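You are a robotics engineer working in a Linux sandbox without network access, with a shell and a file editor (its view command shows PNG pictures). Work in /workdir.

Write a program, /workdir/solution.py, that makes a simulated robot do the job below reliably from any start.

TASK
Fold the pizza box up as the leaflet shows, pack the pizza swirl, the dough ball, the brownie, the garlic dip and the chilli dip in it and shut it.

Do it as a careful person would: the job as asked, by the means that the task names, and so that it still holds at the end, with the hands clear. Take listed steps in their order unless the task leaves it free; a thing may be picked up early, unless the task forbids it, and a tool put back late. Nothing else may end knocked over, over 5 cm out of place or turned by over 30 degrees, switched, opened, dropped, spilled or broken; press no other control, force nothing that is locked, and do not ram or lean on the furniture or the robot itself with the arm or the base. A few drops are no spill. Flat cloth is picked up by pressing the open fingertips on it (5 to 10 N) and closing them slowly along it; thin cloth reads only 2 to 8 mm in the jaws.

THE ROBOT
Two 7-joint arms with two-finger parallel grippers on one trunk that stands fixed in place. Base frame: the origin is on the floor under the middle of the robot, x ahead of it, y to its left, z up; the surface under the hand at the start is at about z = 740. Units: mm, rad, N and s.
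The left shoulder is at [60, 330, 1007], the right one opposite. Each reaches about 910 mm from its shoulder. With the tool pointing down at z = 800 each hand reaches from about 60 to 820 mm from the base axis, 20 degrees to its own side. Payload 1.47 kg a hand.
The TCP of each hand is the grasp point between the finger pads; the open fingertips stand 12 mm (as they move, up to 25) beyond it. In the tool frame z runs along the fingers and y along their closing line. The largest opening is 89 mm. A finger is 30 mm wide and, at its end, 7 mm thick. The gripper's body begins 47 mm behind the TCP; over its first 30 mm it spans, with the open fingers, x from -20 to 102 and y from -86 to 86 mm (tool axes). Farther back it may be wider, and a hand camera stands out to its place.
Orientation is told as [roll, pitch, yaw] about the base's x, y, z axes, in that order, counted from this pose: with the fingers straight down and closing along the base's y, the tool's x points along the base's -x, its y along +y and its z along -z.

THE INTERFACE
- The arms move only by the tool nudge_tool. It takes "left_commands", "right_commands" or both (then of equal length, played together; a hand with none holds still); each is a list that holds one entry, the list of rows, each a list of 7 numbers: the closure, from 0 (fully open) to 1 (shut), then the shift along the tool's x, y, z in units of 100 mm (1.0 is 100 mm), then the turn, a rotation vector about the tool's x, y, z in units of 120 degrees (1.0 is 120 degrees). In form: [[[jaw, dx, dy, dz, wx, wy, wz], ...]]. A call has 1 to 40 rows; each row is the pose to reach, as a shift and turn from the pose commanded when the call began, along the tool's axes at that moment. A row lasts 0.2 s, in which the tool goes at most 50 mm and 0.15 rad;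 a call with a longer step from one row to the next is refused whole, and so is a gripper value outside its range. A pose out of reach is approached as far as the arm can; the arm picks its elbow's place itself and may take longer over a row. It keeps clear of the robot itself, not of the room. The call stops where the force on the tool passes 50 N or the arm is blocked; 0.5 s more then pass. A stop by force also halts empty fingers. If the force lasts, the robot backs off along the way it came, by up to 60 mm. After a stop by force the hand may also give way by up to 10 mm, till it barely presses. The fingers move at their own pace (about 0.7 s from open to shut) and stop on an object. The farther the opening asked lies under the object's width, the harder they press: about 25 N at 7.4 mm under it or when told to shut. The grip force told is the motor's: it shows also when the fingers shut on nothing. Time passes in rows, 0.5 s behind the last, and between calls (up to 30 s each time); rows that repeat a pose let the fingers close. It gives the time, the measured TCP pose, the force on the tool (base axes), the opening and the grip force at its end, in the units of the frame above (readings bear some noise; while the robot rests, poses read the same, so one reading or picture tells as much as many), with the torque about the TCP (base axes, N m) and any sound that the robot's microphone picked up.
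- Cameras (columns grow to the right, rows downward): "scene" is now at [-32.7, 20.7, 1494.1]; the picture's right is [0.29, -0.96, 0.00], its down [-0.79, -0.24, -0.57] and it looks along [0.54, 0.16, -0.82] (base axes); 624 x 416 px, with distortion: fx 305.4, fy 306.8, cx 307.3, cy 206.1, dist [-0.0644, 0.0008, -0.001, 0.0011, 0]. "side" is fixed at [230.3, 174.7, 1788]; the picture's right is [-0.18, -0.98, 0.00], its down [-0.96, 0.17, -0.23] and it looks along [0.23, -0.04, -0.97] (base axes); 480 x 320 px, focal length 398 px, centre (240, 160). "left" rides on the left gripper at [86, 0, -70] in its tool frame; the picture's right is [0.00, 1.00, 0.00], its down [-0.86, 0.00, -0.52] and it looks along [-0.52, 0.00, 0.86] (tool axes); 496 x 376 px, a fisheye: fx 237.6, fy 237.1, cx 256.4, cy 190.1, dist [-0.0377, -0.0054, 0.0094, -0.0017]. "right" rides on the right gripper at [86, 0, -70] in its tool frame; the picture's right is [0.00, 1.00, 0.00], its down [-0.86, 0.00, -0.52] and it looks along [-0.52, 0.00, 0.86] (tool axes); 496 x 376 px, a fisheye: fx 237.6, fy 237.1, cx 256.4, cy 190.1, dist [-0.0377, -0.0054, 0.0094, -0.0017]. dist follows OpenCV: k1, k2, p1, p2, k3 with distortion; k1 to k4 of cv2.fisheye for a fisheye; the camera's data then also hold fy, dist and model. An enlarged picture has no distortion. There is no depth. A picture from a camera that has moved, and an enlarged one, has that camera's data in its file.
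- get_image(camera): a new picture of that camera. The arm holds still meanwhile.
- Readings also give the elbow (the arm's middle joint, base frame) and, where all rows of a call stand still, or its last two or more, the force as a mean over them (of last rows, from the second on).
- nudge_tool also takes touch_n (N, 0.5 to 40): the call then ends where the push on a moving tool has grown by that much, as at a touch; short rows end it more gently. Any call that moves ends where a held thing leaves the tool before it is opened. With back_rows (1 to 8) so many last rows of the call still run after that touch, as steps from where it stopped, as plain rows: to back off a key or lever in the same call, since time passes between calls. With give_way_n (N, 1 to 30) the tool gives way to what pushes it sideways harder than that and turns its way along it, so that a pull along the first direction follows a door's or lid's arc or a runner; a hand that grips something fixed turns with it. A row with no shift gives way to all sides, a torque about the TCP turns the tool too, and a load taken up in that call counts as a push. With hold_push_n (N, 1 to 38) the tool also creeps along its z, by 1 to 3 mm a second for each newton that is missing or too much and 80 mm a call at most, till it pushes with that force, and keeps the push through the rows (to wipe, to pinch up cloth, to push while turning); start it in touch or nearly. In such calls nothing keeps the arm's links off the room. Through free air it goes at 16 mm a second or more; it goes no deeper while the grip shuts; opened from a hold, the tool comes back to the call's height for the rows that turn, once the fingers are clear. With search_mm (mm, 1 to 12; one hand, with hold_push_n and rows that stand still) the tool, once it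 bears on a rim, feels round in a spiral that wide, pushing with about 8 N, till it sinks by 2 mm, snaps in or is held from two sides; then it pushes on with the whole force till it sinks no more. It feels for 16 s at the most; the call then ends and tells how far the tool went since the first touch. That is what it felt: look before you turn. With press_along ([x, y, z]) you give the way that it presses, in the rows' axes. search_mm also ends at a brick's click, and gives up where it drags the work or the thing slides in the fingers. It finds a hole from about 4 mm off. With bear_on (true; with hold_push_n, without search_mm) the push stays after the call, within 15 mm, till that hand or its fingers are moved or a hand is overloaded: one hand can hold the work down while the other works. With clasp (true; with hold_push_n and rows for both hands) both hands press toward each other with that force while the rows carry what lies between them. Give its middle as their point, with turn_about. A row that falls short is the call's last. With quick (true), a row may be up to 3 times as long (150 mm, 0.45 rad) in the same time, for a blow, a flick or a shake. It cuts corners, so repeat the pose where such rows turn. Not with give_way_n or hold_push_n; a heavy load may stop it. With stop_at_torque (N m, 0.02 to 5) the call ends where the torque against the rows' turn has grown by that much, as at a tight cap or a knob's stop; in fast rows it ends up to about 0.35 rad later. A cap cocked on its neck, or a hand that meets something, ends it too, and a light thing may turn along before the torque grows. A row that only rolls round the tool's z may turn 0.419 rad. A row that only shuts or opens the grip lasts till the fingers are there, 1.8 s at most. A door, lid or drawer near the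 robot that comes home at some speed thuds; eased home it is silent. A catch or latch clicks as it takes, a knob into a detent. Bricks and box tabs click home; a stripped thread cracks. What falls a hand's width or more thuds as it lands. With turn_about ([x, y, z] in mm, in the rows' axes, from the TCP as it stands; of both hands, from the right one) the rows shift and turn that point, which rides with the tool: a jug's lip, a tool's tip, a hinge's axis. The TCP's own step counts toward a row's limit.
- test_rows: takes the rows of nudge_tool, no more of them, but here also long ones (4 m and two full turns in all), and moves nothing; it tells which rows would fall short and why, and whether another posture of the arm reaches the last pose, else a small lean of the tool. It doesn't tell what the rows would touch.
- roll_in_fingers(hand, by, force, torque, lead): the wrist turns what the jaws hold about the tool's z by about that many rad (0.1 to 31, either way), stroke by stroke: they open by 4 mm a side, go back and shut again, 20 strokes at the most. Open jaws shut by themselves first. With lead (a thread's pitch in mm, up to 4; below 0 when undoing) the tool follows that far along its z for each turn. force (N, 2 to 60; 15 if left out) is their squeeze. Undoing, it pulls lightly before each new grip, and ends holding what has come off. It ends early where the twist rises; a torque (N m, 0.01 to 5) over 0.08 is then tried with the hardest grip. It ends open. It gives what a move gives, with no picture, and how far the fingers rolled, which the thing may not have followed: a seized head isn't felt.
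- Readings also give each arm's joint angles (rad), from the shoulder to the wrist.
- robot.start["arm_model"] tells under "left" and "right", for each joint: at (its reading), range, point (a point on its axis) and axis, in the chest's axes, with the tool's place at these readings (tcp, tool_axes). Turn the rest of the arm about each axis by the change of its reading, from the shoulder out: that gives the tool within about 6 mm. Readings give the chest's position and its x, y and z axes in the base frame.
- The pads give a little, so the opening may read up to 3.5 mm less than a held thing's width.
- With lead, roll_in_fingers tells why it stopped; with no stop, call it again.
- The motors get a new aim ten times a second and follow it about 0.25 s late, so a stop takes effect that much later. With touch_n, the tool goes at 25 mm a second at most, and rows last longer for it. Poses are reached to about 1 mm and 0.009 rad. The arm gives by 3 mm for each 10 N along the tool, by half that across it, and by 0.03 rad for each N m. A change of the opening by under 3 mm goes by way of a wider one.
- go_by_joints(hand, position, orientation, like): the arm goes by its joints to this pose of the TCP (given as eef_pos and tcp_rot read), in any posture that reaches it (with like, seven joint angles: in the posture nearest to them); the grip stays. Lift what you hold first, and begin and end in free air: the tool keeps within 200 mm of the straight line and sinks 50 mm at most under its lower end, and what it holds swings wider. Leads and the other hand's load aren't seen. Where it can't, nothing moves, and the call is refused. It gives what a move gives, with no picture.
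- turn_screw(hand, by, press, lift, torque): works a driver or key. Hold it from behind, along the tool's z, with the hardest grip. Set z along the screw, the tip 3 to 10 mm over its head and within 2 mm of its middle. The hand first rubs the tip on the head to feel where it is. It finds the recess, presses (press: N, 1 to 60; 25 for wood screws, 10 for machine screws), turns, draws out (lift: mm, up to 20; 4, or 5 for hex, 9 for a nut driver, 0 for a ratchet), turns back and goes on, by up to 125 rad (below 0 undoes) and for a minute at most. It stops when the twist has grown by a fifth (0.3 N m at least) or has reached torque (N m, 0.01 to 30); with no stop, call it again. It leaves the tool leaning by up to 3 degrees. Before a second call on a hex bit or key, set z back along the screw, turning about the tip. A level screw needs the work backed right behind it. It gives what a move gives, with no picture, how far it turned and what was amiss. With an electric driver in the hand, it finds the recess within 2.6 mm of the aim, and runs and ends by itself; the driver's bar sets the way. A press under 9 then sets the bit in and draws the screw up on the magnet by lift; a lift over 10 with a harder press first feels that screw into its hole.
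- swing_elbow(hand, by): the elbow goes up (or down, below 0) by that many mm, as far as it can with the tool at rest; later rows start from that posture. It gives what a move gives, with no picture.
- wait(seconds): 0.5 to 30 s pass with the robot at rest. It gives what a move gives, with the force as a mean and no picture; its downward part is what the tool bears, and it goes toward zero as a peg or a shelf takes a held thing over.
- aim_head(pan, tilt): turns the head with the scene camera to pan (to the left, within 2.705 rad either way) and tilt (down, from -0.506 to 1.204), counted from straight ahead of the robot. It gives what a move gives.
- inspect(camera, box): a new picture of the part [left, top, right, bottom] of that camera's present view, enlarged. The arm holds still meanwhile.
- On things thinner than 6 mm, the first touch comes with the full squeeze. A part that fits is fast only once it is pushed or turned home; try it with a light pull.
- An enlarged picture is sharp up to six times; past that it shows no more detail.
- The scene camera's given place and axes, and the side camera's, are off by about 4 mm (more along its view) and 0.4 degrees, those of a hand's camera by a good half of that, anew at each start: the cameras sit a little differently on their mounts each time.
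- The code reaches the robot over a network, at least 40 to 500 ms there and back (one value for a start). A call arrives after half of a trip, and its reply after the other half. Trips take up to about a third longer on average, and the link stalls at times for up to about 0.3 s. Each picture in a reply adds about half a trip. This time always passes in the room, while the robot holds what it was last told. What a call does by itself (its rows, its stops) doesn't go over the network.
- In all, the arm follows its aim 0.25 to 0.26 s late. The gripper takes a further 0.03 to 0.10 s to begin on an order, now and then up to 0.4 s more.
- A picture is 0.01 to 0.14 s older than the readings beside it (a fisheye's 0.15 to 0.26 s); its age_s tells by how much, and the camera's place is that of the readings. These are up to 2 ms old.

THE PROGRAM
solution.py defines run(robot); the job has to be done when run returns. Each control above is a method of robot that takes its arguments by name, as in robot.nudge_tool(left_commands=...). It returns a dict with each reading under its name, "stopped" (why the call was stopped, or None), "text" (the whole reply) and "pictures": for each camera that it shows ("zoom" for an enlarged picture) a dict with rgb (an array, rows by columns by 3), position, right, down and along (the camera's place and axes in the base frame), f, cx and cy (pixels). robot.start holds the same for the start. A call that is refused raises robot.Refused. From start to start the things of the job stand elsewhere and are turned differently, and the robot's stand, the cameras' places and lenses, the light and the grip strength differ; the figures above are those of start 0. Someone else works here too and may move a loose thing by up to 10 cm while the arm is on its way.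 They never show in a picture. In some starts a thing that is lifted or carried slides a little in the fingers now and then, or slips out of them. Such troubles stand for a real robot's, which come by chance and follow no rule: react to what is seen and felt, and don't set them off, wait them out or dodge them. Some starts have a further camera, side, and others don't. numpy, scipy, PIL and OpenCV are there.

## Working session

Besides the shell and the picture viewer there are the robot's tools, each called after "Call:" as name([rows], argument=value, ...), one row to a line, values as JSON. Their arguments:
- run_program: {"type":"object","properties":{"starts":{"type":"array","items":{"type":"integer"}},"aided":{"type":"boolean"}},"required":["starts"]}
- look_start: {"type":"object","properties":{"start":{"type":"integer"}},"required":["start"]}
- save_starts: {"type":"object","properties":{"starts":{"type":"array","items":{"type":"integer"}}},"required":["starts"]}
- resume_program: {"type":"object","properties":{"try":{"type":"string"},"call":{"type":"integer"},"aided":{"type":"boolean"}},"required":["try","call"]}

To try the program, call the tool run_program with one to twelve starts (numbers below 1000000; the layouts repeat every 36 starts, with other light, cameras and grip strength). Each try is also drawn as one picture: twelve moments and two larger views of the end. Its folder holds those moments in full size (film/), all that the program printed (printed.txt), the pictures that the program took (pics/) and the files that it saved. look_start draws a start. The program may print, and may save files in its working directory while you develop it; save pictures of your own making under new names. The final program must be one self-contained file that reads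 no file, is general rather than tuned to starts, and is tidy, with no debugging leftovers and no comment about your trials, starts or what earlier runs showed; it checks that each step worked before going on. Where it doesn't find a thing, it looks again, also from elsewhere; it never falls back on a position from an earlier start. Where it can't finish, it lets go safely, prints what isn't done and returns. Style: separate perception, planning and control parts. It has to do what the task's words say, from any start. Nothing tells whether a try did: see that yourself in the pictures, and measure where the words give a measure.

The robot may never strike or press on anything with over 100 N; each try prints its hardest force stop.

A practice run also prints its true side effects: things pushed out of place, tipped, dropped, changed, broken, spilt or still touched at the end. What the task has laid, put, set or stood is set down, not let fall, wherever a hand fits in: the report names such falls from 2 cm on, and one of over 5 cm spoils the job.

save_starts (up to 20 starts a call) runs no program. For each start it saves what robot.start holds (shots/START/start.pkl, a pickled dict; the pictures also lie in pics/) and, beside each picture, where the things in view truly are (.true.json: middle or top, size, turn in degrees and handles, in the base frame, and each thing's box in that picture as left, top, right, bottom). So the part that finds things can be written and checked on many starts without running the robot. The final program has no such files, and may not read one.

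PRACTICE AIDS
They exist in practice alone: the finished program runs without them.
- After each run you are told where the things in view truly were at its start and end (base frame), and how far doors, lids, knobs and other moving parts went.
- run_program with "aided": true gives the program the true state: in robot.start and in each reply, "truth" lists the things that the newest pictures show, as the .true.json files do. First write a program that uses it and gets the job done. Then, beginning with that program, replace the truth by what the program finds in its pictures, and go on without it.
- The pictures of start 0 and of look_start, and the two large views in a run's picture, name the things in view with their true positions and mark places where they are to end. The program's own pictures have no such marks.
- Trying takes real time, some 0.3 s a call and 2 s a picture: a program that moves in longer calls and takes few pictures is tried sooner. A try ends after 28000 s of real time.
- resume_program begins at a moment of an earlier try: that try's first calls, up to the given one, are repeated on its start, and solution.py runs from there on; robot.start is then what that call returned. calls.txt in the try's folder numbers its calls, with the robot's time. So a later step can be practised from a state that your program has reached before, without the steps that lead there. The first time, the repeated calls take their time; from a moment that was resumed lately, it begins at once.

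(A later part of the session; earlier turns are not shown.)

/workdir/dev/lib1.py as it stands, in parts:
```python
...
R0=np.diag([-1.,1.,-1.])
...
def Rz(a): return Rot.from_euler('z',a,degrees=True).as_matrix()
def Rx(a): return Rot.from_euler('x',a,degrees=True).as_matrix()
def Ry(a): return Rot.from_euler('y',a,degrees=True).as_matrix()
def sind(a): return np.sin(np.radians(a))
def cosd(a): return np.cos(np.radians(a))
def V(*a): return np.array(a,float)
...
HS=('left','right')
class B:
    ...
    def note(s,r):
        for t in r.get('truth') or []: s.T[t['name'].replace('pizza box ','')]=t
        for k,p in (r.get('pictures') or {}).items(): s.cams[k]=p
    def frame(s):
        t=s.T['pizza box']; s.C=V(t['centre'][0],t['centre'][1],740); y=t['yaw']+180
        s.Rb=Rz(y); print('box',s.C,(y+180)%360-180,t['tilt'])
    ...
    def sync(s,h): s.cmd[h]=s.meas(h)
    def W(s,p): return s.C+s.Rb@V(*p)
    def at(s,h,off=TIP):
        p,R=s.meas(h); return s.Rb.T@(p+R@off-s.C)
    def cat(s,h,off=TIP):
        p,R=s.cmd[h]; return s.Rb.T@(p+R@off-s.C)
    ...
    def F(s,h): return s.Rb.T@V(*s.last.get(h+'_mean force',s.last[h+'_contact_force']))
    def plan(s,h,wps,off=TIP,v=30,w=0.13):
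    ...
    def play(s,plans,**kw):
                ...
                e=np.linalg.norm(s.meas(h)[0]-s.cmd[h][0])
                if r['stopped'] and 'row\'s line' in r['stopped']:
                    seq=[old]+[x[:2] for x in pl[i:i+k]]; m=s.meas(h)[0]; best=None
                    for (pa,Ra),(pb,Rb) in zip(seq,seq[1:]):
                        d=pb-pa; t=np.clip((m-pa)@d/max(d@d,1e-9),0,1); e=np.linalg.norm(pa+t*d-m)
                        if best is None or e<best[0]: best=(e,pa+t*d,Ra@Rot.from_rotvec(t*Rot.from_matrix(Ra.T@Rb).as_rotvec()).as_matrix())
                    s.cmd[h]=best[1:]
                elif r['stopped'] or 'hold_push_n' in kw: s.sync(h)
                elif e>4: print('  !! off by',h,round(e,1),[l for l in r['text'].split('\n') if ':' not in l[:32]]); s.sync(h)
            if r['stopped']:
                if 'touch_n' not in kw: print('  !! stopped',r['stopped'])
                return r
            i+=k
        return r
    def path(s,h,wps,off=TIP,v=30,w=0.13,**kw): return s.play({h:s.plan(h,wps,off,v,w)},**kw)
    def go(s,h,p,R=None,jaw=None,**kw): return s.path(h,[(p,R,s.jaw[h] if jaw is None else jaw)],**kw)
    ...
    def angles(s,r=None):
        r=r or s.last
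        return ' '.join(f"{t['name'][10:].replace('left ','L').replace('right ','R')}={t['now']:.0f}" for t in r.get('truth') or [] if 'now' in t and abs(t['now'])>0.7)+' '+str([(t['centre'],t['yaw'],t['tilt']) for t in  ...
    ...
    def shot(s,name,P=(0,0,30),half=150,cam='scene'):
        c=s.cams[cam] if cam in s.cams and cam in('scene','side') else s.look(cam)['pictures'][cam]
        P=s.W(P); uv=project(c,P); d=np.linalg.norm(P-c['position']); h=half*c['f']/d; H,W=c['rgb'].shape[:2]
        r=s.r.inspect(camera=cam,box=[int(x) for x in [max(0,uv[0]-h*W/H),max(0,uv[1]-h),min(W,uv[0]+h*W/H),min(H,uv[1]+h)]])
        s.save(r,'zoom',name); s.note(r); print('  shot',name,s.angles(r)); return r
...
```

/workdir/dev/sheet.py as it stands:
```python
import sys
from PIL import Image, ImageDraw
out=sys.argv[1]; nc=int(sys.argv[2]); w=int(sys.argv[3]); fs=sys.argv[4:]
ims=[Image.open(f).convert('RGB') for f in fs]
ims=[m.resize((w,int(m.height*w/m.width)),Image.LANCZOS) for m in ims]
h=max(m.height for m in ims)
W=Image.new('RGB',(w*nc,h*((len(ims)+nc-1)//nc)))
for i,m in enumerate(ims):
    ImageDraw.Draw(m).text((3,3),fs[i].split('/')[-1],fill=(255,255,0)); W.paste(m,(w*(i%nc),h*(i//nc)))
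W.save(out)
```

Call:
run_program(starts=[20], aided=true)

```text
start 20: the program ran to its end; ended at 57 s after 19 calls; force stops 0; side effects: pizza box is still touched; picture: runs/010_start20/film.png
truly, at the start (base frame, mm): pizza box middle [459.0, 193.0, 741.0], turned 171.0 degrees; pizza swirl middle [331.0, 505.0, 761.0], turned 92.0 degrees; pizza box inside top [459.0, 191.0, 743.0], turned 171.0 degrees; dough ball middle [426.0, 508.0, 764.0], turned 132.0 degrees; brownie middle [521.0, 512.0, 760.0], turned 100.0 degrees; garlic dip middle [375.0, 585.0, 762.0], turned -88.0 degrees; chilli dip middle [471.0, 588.0, 762.0], turned -68.0 degrees; pizza box back wall middle [441.0, 71.0, 741.0], turned to -0.0 degrees (shut 90.0, open 0.0); pizza box left back ear middle [557.0, 54.0, 741.0], turned to 0.0 degrees (shut 90.0, open 0.0); pizza box lid middle [423.0, -46.0, 741.0], turned to 0.0 degrees (shut 90.0, open 0.0); pizza box right back ear middle [324.0, 90.0, 741.0], turned to 0.0 degrees (shut 90.0, open 0.0); pizza box left lid wing middle [529.0, -66.0, 741.0], turned to 0.0 degrees (shut 90.0, open 0.0); pizza box left side middle [576.0, 175.0, 741.0], turned to 0.0 degrees (shut 90.0, open 0.0); pizza box right lid wing middle [315.0, -33.0, 741.0], turned to 0.0 degrees (shut 90.0, open 0.0); pizza box right side middle [343.0, 211.0, 741.0], turned to 0.0 degrees (shut 90.0, open 0.0); pizza box lid flap middle [405.0, -158.0, 741.0], turned to 0.0 degrees (shut 90.0, open 0.0)
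truly, at the end (base frame, mm): pizza box middle [466.0, 192.0, 741.0], turned 172.0 degrees; pizza swirl middle [331.0, 505.0, 761.0], turned 92.0 degrees; pizza box inside top [465.0, 191.0, 743.0], turned 172.0 degrees; dough ball middle [426.0, 508.0, 764.0], turned 132.0 degrees; brownie middle [521.0, 512.0, 760.0], turned 100.0 degrees; garlic dip middle [375.0, 585.0, 762.0], turned -88.0 degrees; chilli dip middle [471.0, 588.0, 762.0], turned -68.0 degrees; pizza box right side middle [348.0, 208.0, 741.0], turned to 0.0 degrees (shut 90.0, open 0.0); pizza box front wall middle [482.0, 314.0, 741.0], turned to 0.0 degrees (shut 90.0, open 0.0); pizza box wall top middle [486.0, 344.0, 742.0], turned to -0.0 degrees (shut 90.0, open 0.0); pizza box right back ear middle [332.0, 87.0, 742.0], turned to 0.0 degrees (shut 90.0, open 0.0); pizza box left front ear middle [599.0, 298.0, 742.0], turned to 0.0 degrees (shut 90.0, open 0.0); pizza box inner wall middle [490.0, 373.0, 742.0], turned to -0.0 degrees (shut 90.0, open 0.0); pizza box left side middle [583.0, 176.0, 741.0], turned to 0.0 degrees (shut 90.0, open 0.0); pizza box back wall middle [449.0, 70.0, 741.0], turned to 0.0 degrees (shut 90.0, open 0.0); pizza box right front ear middle [365.0, 330.0, 742.0], turned to 0.0 degrees (shut 90.0, open 0.0)
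truly, parts that move: pizza box back wall turns from 90 (shut) to 0 (open) degrees: -0 at the start, -0 to -0 on the way, 0 at the end; pizza box left back ear turns from 90 (shut) to 0 (open) degrees: 0 at the start, 0 to 0 on the way, 0 at the end; pizza box lid turns from 90 (shut) to 0 (open) degrees: 0 at the start, 0 to 0 on the way, 0 at the end; pizza box right back ear turns from 90 (shut) to 0 (open) degrees: 0 at the start, 0 to 0 on the way, 0 at the end; pizza box left lid wing turns from 90 (shut) to 0 (open) degrees: 0 at the start, 0 to 0 on the way, 0 at the end; pizza box left side turns from 90 (shut) to 0 (open) degrees: 0 at the start, 0 to 0 on the way, 0 at the end; pizza box right lid wing turns from 90 (shut) to 0 (open) degrees: 0 at the start, 0 to 0 on the way, 0 at the end; pizza box right side turns from 90 (shut) to 0 (open) degrees: 0 at the start, 0 to 8.8 on the way, 0 at the end
box [459. 193. 740.] -9.0 0
touch t=9.3 l at [29.8 70.2  3.9] cmd [30.  70.   3.9] F [0.2 0.9 1.5] |  [([460.0, 193.0, 742.0], 171.0, 0)]
bear t=11.5 l at [29.9 70.1  2.9] cmd [29.9 70.1  2.9] F [-8.8 -0.2 23. ] |  [([460.0, 193.0, 741.0], 171.0, 0)]
table t=16.4 r at [-153.  -40.    1.] cmd [-152.   -40.     0.9] F [-0.2  0.8  1. ] |  [([460.0, 193.0, 741.0], 171.0, 0)]
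down t=17.6 r at [-151.3  -39.9    1. ] cmd [-150.   -40.     0.4] F [-0.5  0.6  2.1] |  [([460.0, 193.0, 741.0], 171.0, 0)]
edge t=19.9 r at [-140.5  -40.2    1. ] cmd [-140.5  -40.2    1. ] F [-5.1 -1.7  3.8] |  [([462.0, 193.0, 741.0], 171.0, 0)]
[-5.  -0.  23.3] t: 19.9
left_eef_pos: [502.7, 264.1, 766.5]
left_tcp_rot: [-0.262, -0.007, -0.157]
left_contact_force: [-3.3, 1.3, 24.6]
left_mean force: [-4.96, 0.78, 23.32]
left_still pressing with: 25
left_wrist_t
lift t=22.3 r at [-136.   -42.8    9. ] cmd [-136.   -42.8    9. ] F [-6.3 -1.2 -1.8] | Rside=9 [([465.0, 192.0, 741.0], 172.0, 0)]
[-0.1 -0.1 24.8]
  shot s1 Rside=9 [([465.0, 192.0, 741.0], 172.0, 0)]
  !! off by right 6.4 ["right joints allow a turn about the tool's z of: [4.014, -3.316]"]
30 t=25.0 r at [-123.5  -38.    24.7] cmd [-123.5  -38.    24.7] F [0.1 0.7 0.2] |  [([465.0, 192.0, 741.0], 172.0, 0)]
top45 t=27.6 r at [-122.1  -40.4   29. ] cmd [-122.3  -40.    30.1] F [-0.   0.1  0.1] |  [([465.0, 192.0, 741.0], 172.0, 0)]
back45 t=30.3 r at [-131.5  -40.3   13. ] cmd [-131.5  -40.    14.5] F [-0.  -0.2 -0.1] |  [([466.0, 192.0, 741.0], 172.0, 0)]
top60 t=33.5 r at [-114.4  -39.8   36.5] cmd [-113.8  -40.    37.1] F [ 0.1 -0.1  0.1] |  [([466.0, 192.0, 741.0], 172.0, 0)]
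back60 t=36.9 r at [-131.3  -39.7   13.6] cmd [-131.5  -40.    14.5] F [-0.2 -0.1  0.1] |  [([466.0, 192.0, 741.0], 172.0, 0)]
top90 t=41.3 r at [-93.2 -40.3  42.8] cmd [-93.  -40.   43.5] F [-0.2  0.1  0.1] |  [([466.0, 192.0, 741.0], 172.0, 0)]
back90 t=45.8 r at [-131.4  -40.    13.7] cmd [-131.5  -40.    14.5] F [-0.2  0.   0. ] |  [([466.0, 192.0, 741.0], 172.0, 0)]
wait t=56.6 r at [-131.4  -40.    13.7] cmd [-131.5  -40.    14.5] F [-0.  -0.   0.1] |  [([466.0, 192.0, 741.0], 172.0, 0)]
  shot s2  [([466.0, 192.0, 741.0], 172.0, 0)]
```

```bash
cd /workdir; cat >> dev/lib1.py <<'E'
def tipz(w): return 12+np.sqrt(55**2-(35.465-(89-w)/2)**2)-42.04
def J(w): return float(np.clip(1-w/89,0,1))
def raw(b,h,poses):
    "poses: (tcp in box frame,R in box frame,w)"
    return [(b.W(p),b.Rb@R,J(w)) for p,R,w in poses]
E
cat > dev/e1.py <<'E'
def run(robot):
    b=B(robot); b.frame(); h='right'
    Y=0
    def pose(A,Bp):
        # A: outer tip edge of the pressing finger; Bp: pad tip edge of the lifting finger (x,z)
        d=V(A[0]-Bp[0],0,A[1]-Bp[1]); L=np.linalg.norm(d); y=d/L; w=L-6
        x=V(0,1,0); z=np.cross(x,y); R=np.stack([x,y,z],1)
        return V(Bp[0],Y,Bp[1])+y*w/2-z*tipz(w),R,w
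    p,R,w=pose((-53.5,3),(-148.5,0)); print(p,R,w)
    b.go(h,p+V(0,0,150),R,0,off=V(0,0,0))
    b.go(h,p+V(0,0,12),off=V(0,0,0))
    def st(tag):
        w=b.last[h+'_width']; print(tag,b.last['t'],'w',w,'ff',b.last[h+'_finger_force'],'A',b.at(h,V(0,w/2+6,tipz(w))),'B',b.at(h,V(0,-w/2,tipz(w))),'F',b.F(h),'T',b.last[h+'_wrist_torque'],b.angles())
    st('above')
    b.go(h,p+V(0,0,-7),off=V(0,0,0),v=2); st('press')
    b.last=robot.wait(seconds=2); st('wait')
    b.cmd[h]=(b.W(p+V(0,0,-7)),b.Rb@R)
    b.sync=lambda h:None
    dz=V(0,0,-6)
    def step(A,Bp,tag):
        p,R,w=pose(A,Bp); b.play({h:raw(b,h,[(p+dz,R,w)]*2)}); st(tag)
    step((-57,3),(-144,0),'close')
    xa=-57
    for a in [8,14,20,28,36,45]:
        xa-=3.0
        step((xa,3),(-91.5-52*cosd(a),53*sind(a)),f'a{a}')
    b.shot('s1',(-100,0,20),130)
    p,R=b.cmd[h]
    b.play({h:[(p+V(0,0,10),R,0)]*3}); st('open')
    b.play({h:[(p+V(0,0,40),R,0)]*3}); st('up')
    b.last=robot.wait(seconds=10); st('wait')
    b.shot('s2',(-100,0,20),130)
E
cat dev/lib1.py dev/e1.py > solution.py
```

```text
(no output)
```

Call:
run_program(starts=[20], aided=true)

```text
start 20: the program ran to its end; ended at 34 s after 16 calls; force stops 0; side effects: none; picture: runs/011_start20/film.png
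truly, at the start (base frame, mm): pizza box middle [459.0, 193.0, 741.0], turned 171.0 degrees; pizza swirl middle [331.0, 505.0, 761.0], turned 92.0 degrees; pizza box inside top [459.0, 191.0, 743.0], turned 171.0 degrees; dough ball middle [426.0, 508.0, 764.0], turned 132.0 degrees; brownie middle [521.0, 512.0, 760.0], turned 100.0 degrees; garlic dip middle [375.0, 585.0, 762.0], turned -88.0 degrees; chilli dip middle [471.0, 588.0, 762.0], turned -68.0 degrees; pizza box back wall middle [441.0, 71.0, 741.0], turned to -0.0 degrees (shut 90.0, open 0.0); pizza box left back ear middle [557.0, 54.0, 741.0], turned to 0.0 degrees (shut 90.0, open 0.0); pizza box lid middle [423.0, -46.0, 741.0], turned to 0.0 degrees (shut 90.0, open 0.0); pizza box right back ear middle [324.0, 90.0, 741.0], turned to 0.0 degrees (shut 90.0, open 0.0); pizza box left lid wing middle [529.0, -66.0, 741.0], turned to 0.0 degrees (shut 90.0, open 0.0); pizza box left side middle [576.0, 175.0, 741.0], turned to 0.0 degrees (shut 90.0, open 0.0); pizza box right lid wing middle [315.0, -33.0, 741.0], turned to 0.0 degrees (shut 90.0, open 0.0); pizza box right side middle [343.0, 211.0, 741.0], turned to 0.0 degrees (shut 90.0, open 0.0); pizza box lid flap middle [405.0, -158.0, 741.0], turned to 0.0 degrees (shut 90.0, open 0.0)
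truly, at the end (base frame, mm): pizza box middle [457.0, 195.0, 741.0], turned 171.0 degrees; pizza swirl middle [331.0, 505.0, 761.0], turned 92.0 degrees; pizza box inside top [457.0, 193.0, 743.0], turned 171.0 degrees; dough ball middle [426.0, 508.0, 764.0], turned 132.0 degrees; brownie middle [521.0, 512.0, 760.0], turned 100.0 degrees; garlic dip middle [375.0, 585.0, 762.0], turned -88.0 degrees; chilli dip middle [471.0, 588.0, 762.0], turned -68.0 degrees; pizza box right side middle [340.0, 212.0, 742.0], turned to 0.6 degrees (shut 90.0, open 0.0); pizza box right front ear middle [359.0, 334.0, 742.0], turned to 0.0 degrees (shut 90.0, open 0.0); pizza box right back ear middle [322.0, 91.0, 742.0], turned to 0.0 degrees (shut 90.0, open 0.0); pizza box front wall middle [475.0, 317.0, 742.0], turned to 0.1 degrees (shut 90.0, open 0.0); pizza box back wall middle [438.0, 73.0, 741.0], turned to -0.0 degrees (shut 90.0, open 0.0); pizza box wall top middle [480.0, 346.0, 742.0], turned to 0.0 degrees (shut 90.0, open 0.0); pizza box inner wall middle [484.0, 375.0, 742.0], turned to 0.0 degrees (shut 90.0, open 0.0); pizza box left side middle [574.0, 177.0, 742.0], turned to 0.0 degrees (shut 90.0, open 0.0); pizza box left front ear middle [592.0, 298.0, 742.0], turned to 0.1 degrees (shut 90.0, open 0.0)
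truly, parts that move: pizza box back wall turns from 90 (shut) to 0 (open) degrees: -0 at the start, -0 to -0 on the way, -0 at the end; pizza box left back ear turns from 90 (shut) to 0 (open) degrees: 0 at the start, 0 to 0 on the way, 0 at the end; pizza box lid turns from 90 (shut) to 0 (open) degrees: 0 at the start, 0 to 0 on the way, 0 at the end; pizza box right back ear turns from 90 (shut) to 0 (open) degrees: 0 at the start, 0 to 0 on the way, 0 at the end; pizza box left lid wing turns from 90 (shut) to 0 (open) degrees: 0 at the start, 0 to 0 on the way, 0 at the end; pizza box left side turns from 90 (shut) to 0 (open) degrees: 0 at the start, 0 to 0 on the way, 0 at the end; pizza box right lid wing turns from 90 (shut) to 0 (open) degrees: 0 at the start, 0 to 0 on the way, 0 at the end; pizza box right side turns from 90 (shut) to 0 (open) degrees: 0 at the start, 0 to 0.6 on the way, 0.6 at the end
48.7    0.4    0.4] F [-2.7 -4.9 11.8] T [-0.12, 0.25, 0.04]  [([460.0, 193.0, 741.0], 171.0, 0)]
  !! off by right 6.0 ["right joints allow a turn about the tool's z of: [3.84, -3.142]"]
close 11.9 w 82.2 ff 3.9 A [-55.6   1.8   2.9] B [-143.8    1.6    0.2] F [-1.6 -1.8 10.5] T [-0.08, 0.12, 0.03]  [([460.0, 194.0, 741.0], 171.0, 0)]
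  !! stopped stopped in row 2 (right hand): the held thing left the tool; the commanded pose is now the measured one
a8 13.7 w 76.8 ff 0.2 A [-58.6   1.9   2.2] B [-141.3    1.3    5.5] F [ 0.  -0.8  1.5] T [0.02, -0.01, -0.03]  [([464.0, 193.0, 741.0], 171.0, 0)]
  !! off by right 5.6 ["right joints allow a turn about the tool's z of: [3.84, -3.142]"]
a14 14.8 w 74.3 ff 1.0 A [-60.5   1.7   2.9] B [-140.3    1.4   11.6] F [-0.1 -0.9  2.5] T [-0.01, -0.14, -0.03]  [([464.0, 193.0, 741.0], 171.0, 0)]
  !! off by right 5.8 ["right joints allow a turn about the tool's z of: [3.84, -2.967]"]
a20 16.1 w 69.7 ff 1.2 A [-64.8   2.6   2.9] B [-139.3    2.2   16.6] F [1.5 0.9 1.9] T [-0.02, -0.13, 0.05]  [([462.0, 194.0, 741.0], 171.0, 0)]
  !! off by right 5.5 ["right joints allow a turn about the tool's z of: [3.84, -2.967]"]
a28 17.2 w 66.3 ff 0.1 A [-66.7   2.2   2.5] B [-135.9    1.7   23.4] F [1.  0.2 2.7] T [-0.02, -0.11, 0.05]  [([460.0, 194.0, 741.0], 171.0, 0)]
  !! off by right 5.7 ["right joints allow a turn about the tool's z of: [3.84, -2.967]"]
a36 18.4 w 62.0 ff 0.8 A [-69.    1.7   2.2] B [-131.2    1.4   29.7] F [ 0.7 -1.3  3.1] T [-0.03, -0.13, 0.0]  [([459.0, 194.0, 741.0], 171.0, 0)]
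  !! off by right 4.9 ["right joints allow a turn about the tool's z of: [3.84, -2.793]"]
a45 19.5 w 57.4 ff 0.0 A [-73.5   1.9   1.8] B [-127.2    1.3   35.5] F [0.6 0.5 2.5] T [0.01, -0.02, 0.03]  [([457.0, 195.0, 741.0], 171.0, 0)]
  shot s1  [([457.0, 195.0, 741.0], 171.0, 0)]
  !! off by right 4.7 ["right joints allow a turn about the tool's z of: [3.84, -2.793]"]
open 21.5 w 88.8 ff 0.0 A [-55.5   2.5  10.5] B [-135.5    1.8   61.5] F [0.1 0.1 0.2] T [0.0, 0.03, -0.01]  [([457.0, 195.0, 741.0], 171.0, 0)]
  !! off by right 4.2 ["right joints allow a turn about the tool's z of: [3.84, -2.793]"]
up 22.9 w 88.8 ff 0.0 A [-56.3   2.   40.3] B [-136.2    1.2   91.3] F [-0.2 -0.2  0.1] T [0.0, 0.0, -0.03]  [([457.0, 195.0, 741.0], 171.0, 0)]
wait 33.6 w 88.8 ff 0.1 A [-56.2   1.8  40.1] B [-136.2    1.1   91.1] F [-0.  -0.1  0.1] T [0.0, -0.01, 0.05]  [([457.0, 195.0, 741.0], 171.0, 0)]
  shot s2  [([457.0, 195.0, 741.0], 171.0, 0)]
```

```bash
cd /workdir; cat > dev/e1.py <<'E'
def run(robot):
    b=B(robot); b.frame(); h='right'
    b.shot('s0',(-100,0,0),110,'side')
    Y=0
    def pose(A,tilt,w):
        y=V(cosd(tilt),0,-sind(tilt)); x=V(0,1,0); z=np.cross(x,y); R=np.stack([x,y,z],1)
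        return V(A[0],Y,A[1])-y*(w/2+6)-z*tipz(w),R,w
    p,R,w=pose((-54,3),-1.8,89)
    b.go(h,p+V(0,0,150),R,0,off=V(0,0,0))
    b.go(h,p+V(0,0,6),off=V(0,0,0))
    def st(tag):
        w=b.last[h+'_width']; print(tag,b.last['t'],'w',w,'ff',b.last[h+'_finger_force'],'A',b.at(h,V(0,w/2+6,tipz(w))),'B',b.at(h,V(0,-w/2,tipz(w))),'F',b.F(h),'T',b.last[h+'_wrist_torque'],b.angles())
    st('above')
    dn=lambda:list(b.cmd[h][1].T@V(0,0,-1))
    b.path(h,[(None,)]*6,hold_push_n=25,press_along=dn(),bear_on=True); st('press')
    def rel(frm,tos,**kw):
        p0,R0_,_=pose((0,0),*frm[:2]); rows=[]
        for t,w,wc in tos:
            p,R,_=pose((0,0),t,w); rows.append([J(wc),*(R0_.T@(p-p0)/100),*(Rot.from_matrix(R0_.T@R).as_rotvec()/np.radians(120))])
        b.last=robot.nudge_tool(right_commands=[rows],hold_push_n=25,press_along=list(R0_.T@V(0,0,-1)),**kw); b.note(b.last); b.sync(h)
        if b.last['stopped']: print(b.last['stopped'])
    rel((-1.8,89),[(-1.8,84,78)]*4,bear_on=True); st('squeeze')
    w=b.last[h+'_width']; prev=(-1.8,w)
    for t,dw in [(4,0),(10,1),(16,2),(24,4),(32,7)]:
        rel(prev,[((t+prev[0])/2,w-dw,w-dw-5),(t,w-dw,w-dw-5),(t,w-dw,w-dw-5)],bear_on=True); st(f't{t}'); prev=(t,w-dw)
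    b.shot('s1',(-100,0,20),130)
    p,R=b.cmd[h]
    b.play({h:[(p+V(-5,0,0),R,0)]*3}); st('open')
    b.play({h:[(p+V(-15,0,40),R,0)]*3}); st('up')
    b.last=robot.wait(seconds=10); st('wait')
    b.shot('s2',(-100,0,20),130)
E
cat dev/lib1.py dev/e1.py > solution.py
```

```text
(no output)
```

Call:
run_program(starts=[20], aided=true)

```text
start 20: the program ran to its end; ended at 32 s after 15 calls; force stops 0; side effects: none; picture: runs/012_start20/film.png
truly, at the start (base frame, mm): pizza box middle [459.0, 193.0, 741.0], turned 171.0 degrees; pizza swirl middle [331.0, 505.0, 761.0], turned 92.0 degrees; pizza box inside top [459.0, 191.0, 743.0], turned 171.0 degrees; dough ball middle [426.0, 508.0, 764.0], turned 132.0 degrees; brownie middle [521.0, 512.0, 760.0], turned 100.0 degrees; garlic dip middle [375.0, 585.0, 762.0], turned -88.0 degrees; chilli dip middle [471.0, 588.0, 762.0], turned -68.0 degrees; pizza box back wall middle [441.0, 71.0, 741.0], turned to -0.0 degrees (shut 90.0, open 0.0); pizza box left back ear middle [557.0, 54.0, 741.0], turned to 0.0 degrees (shut 90.0, open 0.0); pizza box lid middle [423.0, -46.0, 741.0], turned to 0.0 degrees (shut 90.0, open 0.0); pizza box right back ear middle [324.0, 90.0, 741.0], turned to 0.0 degrees (shut 90.0, open 0.0); pizza box left lid wing middle [529.0, -66.0, 741.0], turned to 0.0 degrees (shut 90.0, open 0.0); pizza box left side middle [576.0, 175.0, 741.0], turned to 0.0 degrees (shut 90.0, open 0.0); pizza box right lid wing middle [315.0, -33.0, 741.0], turned to 0.0 degrees (shut 90.0, open 0.0); pizza box right side middle [343.0, 211.0, 741.0], turned to 0.0 degrees (shut 90.0, open 0.0); pizza box lid flap middle [405.0, -158.0, 741.0], turned to 0.0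 degrees (shut 90.0, open 0.0)
truly, at the end (base frame, mm): pizza box middle [482.0, 196.0, 741.0], turned 170.0 degrees; pizza swirl middle [331.0, 505.0, 761.0], turned 92.0 degrees; pizza box inside top [481.0, 194.0, 743.0], turned 170.0 degrees; dough ball middle [426.0, 508.0, 764.0], turned 132.0 degrees; brownie middle [521.0, 512.0, 760.0], turned 100.0 degrees; garlic dip middle [375.0, 585.0, 762.0], turned -88.0 degrees; chilli dip middle [471.0, 588.0, 762.0], turned -68.0 degrees; pizza box right side middle [365.0, 216.0, 742.0], turned to 0.5 degrees (shut 90.0, open 0.0); pizza box right back ear middle [345.0, 95.0, 742.0], turned to 0.3 degrees (shut 90.0, open 0.0); pizza box right front ear middle [386.0, 337.0, 742.0], turned to 0.4 degrees (shut 90.0, open 0.0); pizza box back wall middle [461.0, 75.0, 741.0], turned to -0.0 degrees (shut 90.0, open 0.0); pizza box front wall middle [502.0, 318.0, 742.0], turned to 0.0 degrees (shut 90.0, open 0.0); pizza box wall top middle [507.0, 347.0, 742.0], turned to -0.0 degrees (shut 90.0, open 0.0); pizza box inner wall middle [512.0, 376.0, 742.0], turned to -0.0 degrees (shut 90.0, open 0.0); pizza box left side middle [598.0, 176.0, 742.0], turned to 0.2 degrees (shut 90.0, open 0.0); pizza box right lid wing middle [334.0, -27.0, 742.0], turned to 0.1 degrees (shut 90.0, open 0.0)
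truly, parts that move: pizza box back wall turns from 90 (shut) to 0 (open) degrees: -0 at the start, -0 to 0.1 on the way, -0 at the end; pizza box left back ear turns from 90 (shut) to 0 (open) degrees: 0 at the start, 0 to 0 on the way, 0 at the end; pizza box lid turns from 90 (shut) to 0 (open) degrees: 0 at the start, 0 to 0 on the way, 0 at the end; pizza box right back ear turns from 90 (shut) to 0 (open) degrees: 0 at the start, 0 to 0.3 on the way, 0.3 at the end; pizza box left lid wing turns from 90 (shut) to 0 (open) degrees: 0 at the start, 0 to 0 on the way, 0 at the end; pizza box left side turns from 90 (shut) to 0 (open) degrees: 0 at the start, 0 to 0.2 on the way, 0.2 at the end; pizza box right lid wing turns from 90 (shut) to 0 (open) degrees: 0 at the start, 0 to 0.1 on the way, 0.1 at the end; pizza box right side turns from 90 (shut) to 0 (open) degrees: 0 at the start, 0 to 4.4 on the way, 0.5 at the end
box [459. 193. 740.] -9.0 0
  shot s0  [([459.0, 193.0, 741.0], 171.0, 0)]
above 6.0 w 88.9 ff 0.1 A [-55.2   0.    8.4] B [-150.1    0.     5.5] F [-0.3 -0.9 -0.6] T [0.03, -0.04, -0.01]  [([459.0, 193.0, 741.0], 171.0, 0)]
press 8.0 w 89.5 ff 2.1 A [-53.9   2.8   2.4] B [-149.4    2.4    0.2] F [-2.3 -7.9 17.3] T [-0.31, 0.48, 0.18]  [([459.0, 195.0, 741.0], 171.0, 0)]
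squeeze 10.1 w 81.2 ff 17.3 A [-59.3   4.8   2.9] B [-146.4    4.     0.3] F [ -7.  -10.6  26.8] T [-0.33, 0.31, 0.17]  [([457.0, 197.0, 741.0], 171.0, 0)]
t4 11.9 w 81.8 ff 22.5 A [-55.7   6.3   1.4] B [-143.4    6.3    4.6] F [-5.4 -5.3 24.9] T [-0.49, -0.87, -0.03] Rside=4 [([460.0, 197.0, 741.0], 171.0, 0)]
t10 13.3 w 78.0 ff 7.9 A [-61.3   5.6 -12.4] B [-144.1    5.2    2.1] F [-5.6  2.2 12.1] T [-0.03, 0.32, -0.1]  [([463.0, 196.0, 741.0], 171.0, 0)]
t16 14.6 w 78.9 ff 11.9 A [-63.5   6.2 -21.6] B [-144.7    5.4    3.1] F [-6.5 -2.6 21.1] T [-0.17, 0.56, -0.03]  [([463.0, 196.0, 741.0], 171.0, 0)]
t24 16.6 w 74.1 ff 0.1 A [-60.9   7.9 -23.8] B [-135.6    7.6    5.4] F [-8.2 -4.5 24.9] T [-0.33, -1.4, -0.14] Rside=1 [([473.0, 195.0, 741.0], 170.0, 0)]
stopped in row 3 (right hand): the held thing left the tool; the commanded pose is now the measured one
t32 18.0 w 71.9 ff 0.8 A [-53.4   9.9 -18.3] B [-122.6    9.6   17.5] F [ 1.1 -0.2  1. ] T [-0.02, 0.05, 0.0]  [([481.0, 196.0, 741.0], 170.0, 0)]
  shot s1  [([478.0, 198.0, 741.0], 171.0, 0)]
  !! off by right 6.6 ["right joints allow a turn about the tool's z of: [3.84, -2.793]"]
open 19.9 w 86.1 ff 0.1 A [-55.1  11.  -13.5] B [-136.5    9.9   29.4] F [-1.4 -2.   8.4] T [-0.05, -0.27, -0.05]  [([482.0, 197.0, 741.0], 170.0, 0)]
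  !! off by right 5.1 ["right joints allow a turn about the tool's z of: [3.84, -2.793]"]
up 21.3 w 88.5 ff 0.1 A [-57.6   6.2  17.7] B [-141.1    6.3   61.9] F [-0.1 -0.5  0.6] T [-0.03, 0.0, 0.0]  [([482.0, 196.0, 741.0], 170.0, 0)]
wait 32.0 w 88.5 ff 0.0 A [-57.4   6.2  17.9] B [-140.9    6.3   62.1] F [ 0.  -0.1 -0. ] T [-0.02, -0.01, 0.01]  [([482.0, 196.0, 741.0], 170.0, 0)]
  shot s2  [([482.0, 196.0, 741.0], 170.0, 0)]
```

```bash
cd /workdir; ls runs/012_start20/film; python3 - <<'E'
from PIL import Image
import glob
fs=sorted(glob.glob('runs/012_start20/film/*.png'))
print(Image.open(fs[0]).size)
E
python3 dev/sheet.py v.png 3 624 runs/012_start20/s1.png runs/012_start20/film/05* runs/012_start20/film/06*
```

```text
00_0s.png
01_0s.png
02_6s.png
03_6s.png
04_12s.png
05_12s.png
06_18s.png
07_18s.png
08_32s.png
09_32s.png
10_32s.png
11_32s.png
(640, 400)
```

View /workdir/v.png

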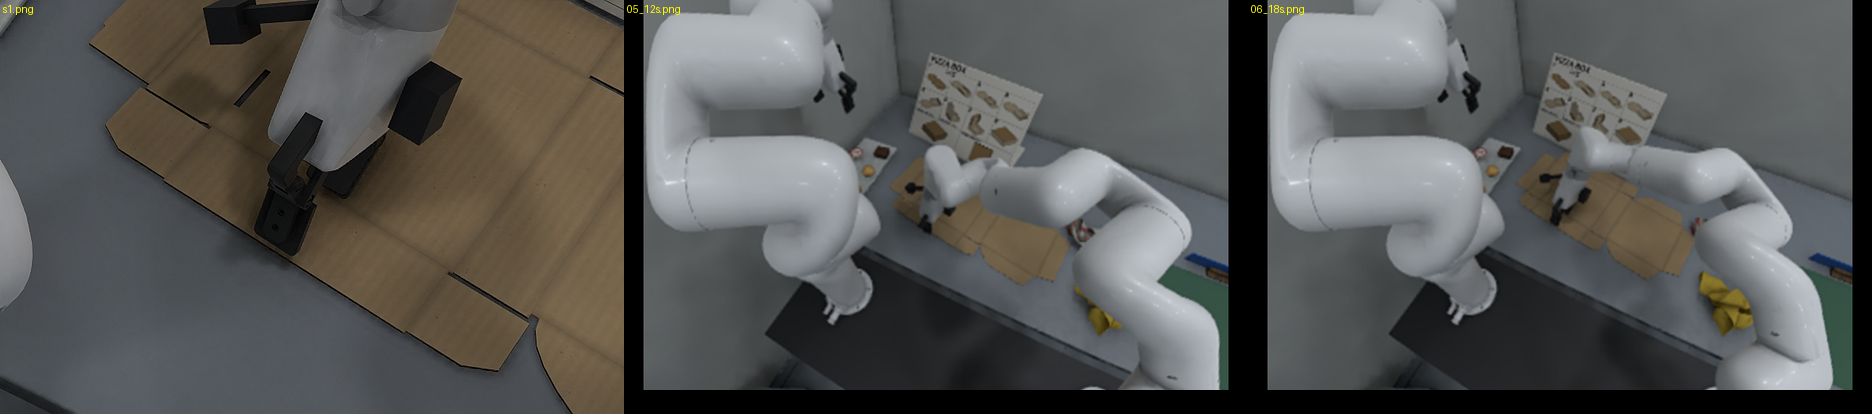

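```bash
cd /workdir; cat > dev/e1.py <<'E'
def run(robot):
    b=B(robot); b.frame()
    b.shot('s0',(-100,0,0),110,'side')
    RL=Ry(10)@Rx(-15)@R0
    b.go('right',(-170,-100,200),Rz(-90)@R0,J(40))
    b.go('left',(60,10,15),RL,1)
    r=b.go('left',(60,10,-5),touch_n=4,v=5); b.st('touch','left')
    r=b.path('left',[(None,)]*6,hold_push_n=30,bear_on=True,press_along=list(b.cmd['left'][1].T@V(0,0,-1))); b.st('bear','left')
    RR=Ry(-10)@Rz(-90)@R0
    w=40;E=V(0,-w/2,tipz(w)); Y=0
    b.go('right',(-152,Y,12),RR,off=E)
    r=b.go('right',(-152,Y,-5),off=E,touch_n=3,v=2); b.st('table','right',E)
    z=b.cat('right',E)[2]-0.5
    b.go('right',(-150,Y,z),off=E); b.st('down','right',E)
    al=list(b.cmd['right'][1].T@b.Rb@V(1,0,0))
    r=b.path('right',[(None,)]*8,hold_push_n=10,press_along=al); b.st('edge','right',E); print(b.F('left'))
    p=b.cat('right',E)
    r=b.path('right',[(p+V(0,0,24),)],off=E,v=2,hold_push_n=8,press_along=al); b.st('lift','right',E); print(b.F('left'))
    b.last=robot.wait(seconds=1); b.st('wait','right',E)
    b.shot('s1',(-100,0,20),130)
    p=b.cat('right',E)
    b.path('right',[(p+V(-8,0,0),)],off=E,v=2); b.st('release','right',E)
    b.last=robot.wait(seconds=5); b.st('wait','right',E)
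    b.shot('s2',(-100,0,20),130)
E
cat dev/lib1.py dev/e1.py > solution.py
```

```text
(no output)
```

Call:
run_program(starts=[20], aided=true)

```text
start 20: the program ran to its end; ended at 33 s after 15 calls; force stops 1, the hardest at 50 N; side effects: pizza box is still touched; picture: runs/013_start20/film.png
truly, at the start (base frame, mm): pizza box middle [459.0, 193.0, 741.0], turned 171.0 degrees; pizza swirl middle [331.0, 505.0, 761.0], turned 92.0 degrees; pizza box inside top [459.0, 191.0, 743.0], turned 171.0 degrees; dough ball middle [426.0, 508.0, 764.0], turned 132.0 degrees; brownie middle [521.0, 512.0, 760.0], turned 100.0 degrees; garlic dip middle [375.0, 585.0, 762.0], turned -88.0 degrees; chilli dip middle [471.0, 588.0, 762.0], turned -68.0 degrees; pizza box back wall middle [441.0, 71.0, 741.0], turned to -0.0 degrees (shut 90.0, open 0.0); pizza box left back ear middle [557.0, 54.0, 741.0], turned to 0.0 degrees (shut 90.0, open 0.0); pizza box lid middle [423.0, -46.0, 741.0], turned to 0.0 degrees (shut 90.0, open 0.0); pizza box right back ear middle [324.0, 90.0, 741.0], turned to 0.0 degrees (shut 90.0, open 0.0); pizza box left lid wing middle [529.0, -66.0, 741.0], turned to 0.0 degrees (shut 90.0, open 0.0); pizza box left side middle [576.0, 175.0, 741.0], turned to 0.0 degrees (shut 90.0, open 0.0); pizza box right lid wing middle [315.0, -33.0, 741.0], turned to 0.0 degrees (shut 90.0, open 0.0); pizza box right side middle [343.0, 211.0, 741.0], turned to 0.0 degrees (shut 90.0, open 0.0); pizza box lid flap middle [405.0, -158.0, 741.0], turned to 0.0 degrees (shut 90.0, open 0.0)
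truly, at the end (base frame, mm): pizza box middle [466.0, 191.0, 741.0], turned 172.0 degrees; pizza swirl middle [331.0, 505.0, 761.0], turned 92.0 degrees; pizza box inside top [466.0, 189.0, 743.0], turned 172.0 degrees; dough ball middle [426.0, 508.0, 764.0], turned 132.0 degrees; brownie middle [521.0, 512.0, 760.0], turned 100.0 degrees; garlic dip middle [375.0, 585.0, 762.0], turned -88.0 degrees; chilli dip middle [471.0, 588.0, 762.0], turned -68.0 degrees; pizza box right side middle [350.0, 208.0, 742.0], turned to -0.0 degrees (shut 90.0, open 0.0); pizza box left side middle [583.0, 174.0, 742.0], turned to 1.4 degrees (shut 90.0, open 0.0); pizza box left front ear middle [601.0, 295.0, 742.0], turned to 0.1 degrees (shut 90.0, open 0.0); pizza box front wall middle [485.0, 313.0, 742.0], turned to 0.2 degrees (shut 90.0, open 0.0); pizza box right front ear middle [368.0, 330.0, 742.0], turned to 0.0 degrees (shut 90.0, open 0.0); pizza box right back ear middle [332.0, 87.0, 742.0], turned to 0.0 degrees (shut 90.0, open 0.0); pizza box left back ear middle [565.0, 52.0, 742.0], turned to 0.1 degrees (shut 90.0, open 0.0); pizza box wall top middle [489.0, 343.0, 742.0], turned to -0.0 degrees (shut 90.0, open 0.0); pizza box back wall middle [448.0, 69.0, 742.0], turned to 0.9 degrees (shut 90.0, open 0.0)
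truly, parts that move: pizza box back wall turns from 90 (shut) to 0 (open) degrees: -0 at the start, -0 to 0.9 on the way, 0.9 at the end; pizza box left back ear turns from 90 (shut) to 0 (open) degrees: 0 at the start, 0 to 0.1 on the way, 0.1 at the end; pizza box lid turns from 90 (shut) to 0 (open) degrees: 0 at the start, 0 to 0 on the way, 0 at the end; pizza box right back ear turns from 90 (shut) to 0 (open) degrees: 0 at the start, 0 to 0 on the way, 0 at the end; pizza box left lid wing turns from 90 (shut) to 0 (open) degrees: 0 at the start, 0 to 0 on the way, 0 at the end; pizza box left side turns from 90 (shut) to 0 (open) degrees: 0 at the start, 0 to 2.6 on the way, 1.4 at the end; pizza box right lid wing turns from 90 (shut) to 0 (open) degrees: 0 at the start, 0 to 0 on the way, 0 at the end; pizza box right side turns from 90 (shut) to 0 (open) degrees: 0 at the start, 0 to 10.3 on the way, -0 at the end
box [459. 193. 740.] -9.0 0
  shot s0  [([459.0, 193.0, 741.0], 171.0, 0)]
touch t=9.6 l at [60.8  9.6  6.2] cmd [60.  10.   6.3] F [0.3 0.4 0.8] |  [([459.0, 193.0, 741.0], 171.0, 0)]
bear t=11.5 l at [62.   9.3  5.1] cmd [62.   9.3  5.1] F [-9.2  0.4 24.9] |  [([461.0, 192.0, 741.0], 171.0, 0)]
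table t=16.2 r at [-154.3    0.4    1.3] cmd [-152.     0.     1.2] F [ 0.9  0.2 -0.8] |  [([461.0, 192.0, 741.0], 171.0, 0)]
down t=17.4 r at [-151.7    0.4    1. ] cmd [-150.     0.     0.7] F [0.6 1.3 0.5] |  [([461.0, 192.0, 741.0], 171.0, 0)]
edge t=19.7 r at [-137.3    0.6    0.8] cmd [-137.3    0.6    0.8] F [-3.8 -0.2  2.6] |  [([464.0, 192.0, 741.0], 171.0, 0)]
[-8.   0.5 28.5]
lift t=22.9 r at [-133.7   -0.7   20.6] cmd [-133.7   -0.7   20.6] F [-6.8 -0.6 -1.8] | Rside=10 Lside=2 back wall=1 [([466.0, 191.0, 745.0], 172.0, 2)]
[-2.5 -0.3 28. ]
wait t=24.6 r at [-133.5   -0.7   20.7] cmd [-133.7   -0.7   20.6] F [-6.7 -0.3 -2.1] | Rside=10 Lside=3 back wall=1 [([467.0, 191.0, 745.0], 172.0, 2)]
  shot s1 Rside=10 Lside=3 back wall=1 [([467.0, 191.0, 745.0], 172.0, 2)]
  !! stopped stopped in row 3 (left hand): the force on the tool passed its limit at 50 N (the readings are from after the stop); the commanded pose is now the measured one
release t=26.5 r at [-131.3   -0.9   21. ] cmd [-131.3   -0.9   21. ] F [-0.6  0.   0.3] | Lside=1 back wall=1 [([466.0, 191.0, 741.0], 172.0, 0)]
wait t=32.2 r at [-132.3   -0.6   20.9] cmd [-131.3   -0.9   21. ] F [ 0.  -0.   0.2] | Lside=1 back wall=1 [([466.0, 191.0, 741.0], 172.0, 0)]
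  shot s2 Lside=1 back wall=1 [([466.0, 191.0, 741.0], 172.0, 0)]
```

```bash
cd /workdir; python3 - <<'E'
s=open('dev/lib1.py').read()
s=s.replace("elif e>4: print('  !! off by',h,round(e,1),[l for l in r['text'].split('\\n') if ':' not in l[:32]]); s.sync(h)","elif e>12: print('  !! off by',h,round(e,1),[l for l in r['text'].split('\\n') if ':' not in l[:32] and 'allow a turn' not in l]); s.sync(h)")
open('dev/lib1.py','w').write(s)
E
cat > dev/e1.py <<'E'
def run(robot):
    b=B(robot); b.frame()
    Y=-20
    S={'left':-1,'right':1}
    R={h:Ry(2*S[h])@Rz(-90)@R0 for h in HS}
    E={h:V(0,-7*S[h],24.5) for h in HS}
    def both(wps,v=3,**kw): return b.play({h:b.plan(h,[((S[h]*x,Y,z+dz[h]),R[h],1) for x,z in wps],E[h],v) for h in HS},**kw)
    def st(tag): print(tag,b.last['t'],*[x for h in HS for x in(h[0],b.at(h,E[h]),b.F(h))],b.angles())
    dz={h:0 for h in HS}
    b.go('right',(155,Y,200),R['right'],1,off=E['right'])
    b.shot('s0',(0,0,0),130,'side')
    b.go('left',(-155,Y,200),R['left'],1,off=E['left'])
    both([(153,12)],30); st('above')
    for h in HS:
        b.go(h,(S[h]*153,Y,-5),off=E[h],touch_n=3,v=2); dz[h]=b.cat(h,E[h])[2]
    st('table'); print(dz)
    both([(147,-1),(141,-1),(141,-1),(141,-1)],2); st('clasp')
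    both([(140.5,12),(140.5,12),(140.5,12)],2); st('lift')
    b.shot('s1',(0,0,20),150)
    for a,d in [(20,4),(30,4),(45,3),(60,2)]:
        both([(91.5+53*cosd(a)-d,53*sind(a)+1)]*3,3); st(f'a{a}')
    b.shot('s2',(0,0,20),150)
    both([(110,38)]*3,3); st('slide')
    both([(93,38)]*3,3); st('90')
    b.shot('s3',(0,0,20),150)
    both([(135,38)]*3,3); st('back')
    b.last=robot.wait(seconds=10); st('wait')
    both([(75,36)]*3,3); st('over')
    both([(135,38)]*3,3); st('back')
    b.last=robot.wait(seconds=10); st('wait')
    b.shot('s4',(0,0,20),150)
E
cat dev/lib1.py dev/e1.py > solution.py
```

```text
(no output)
```

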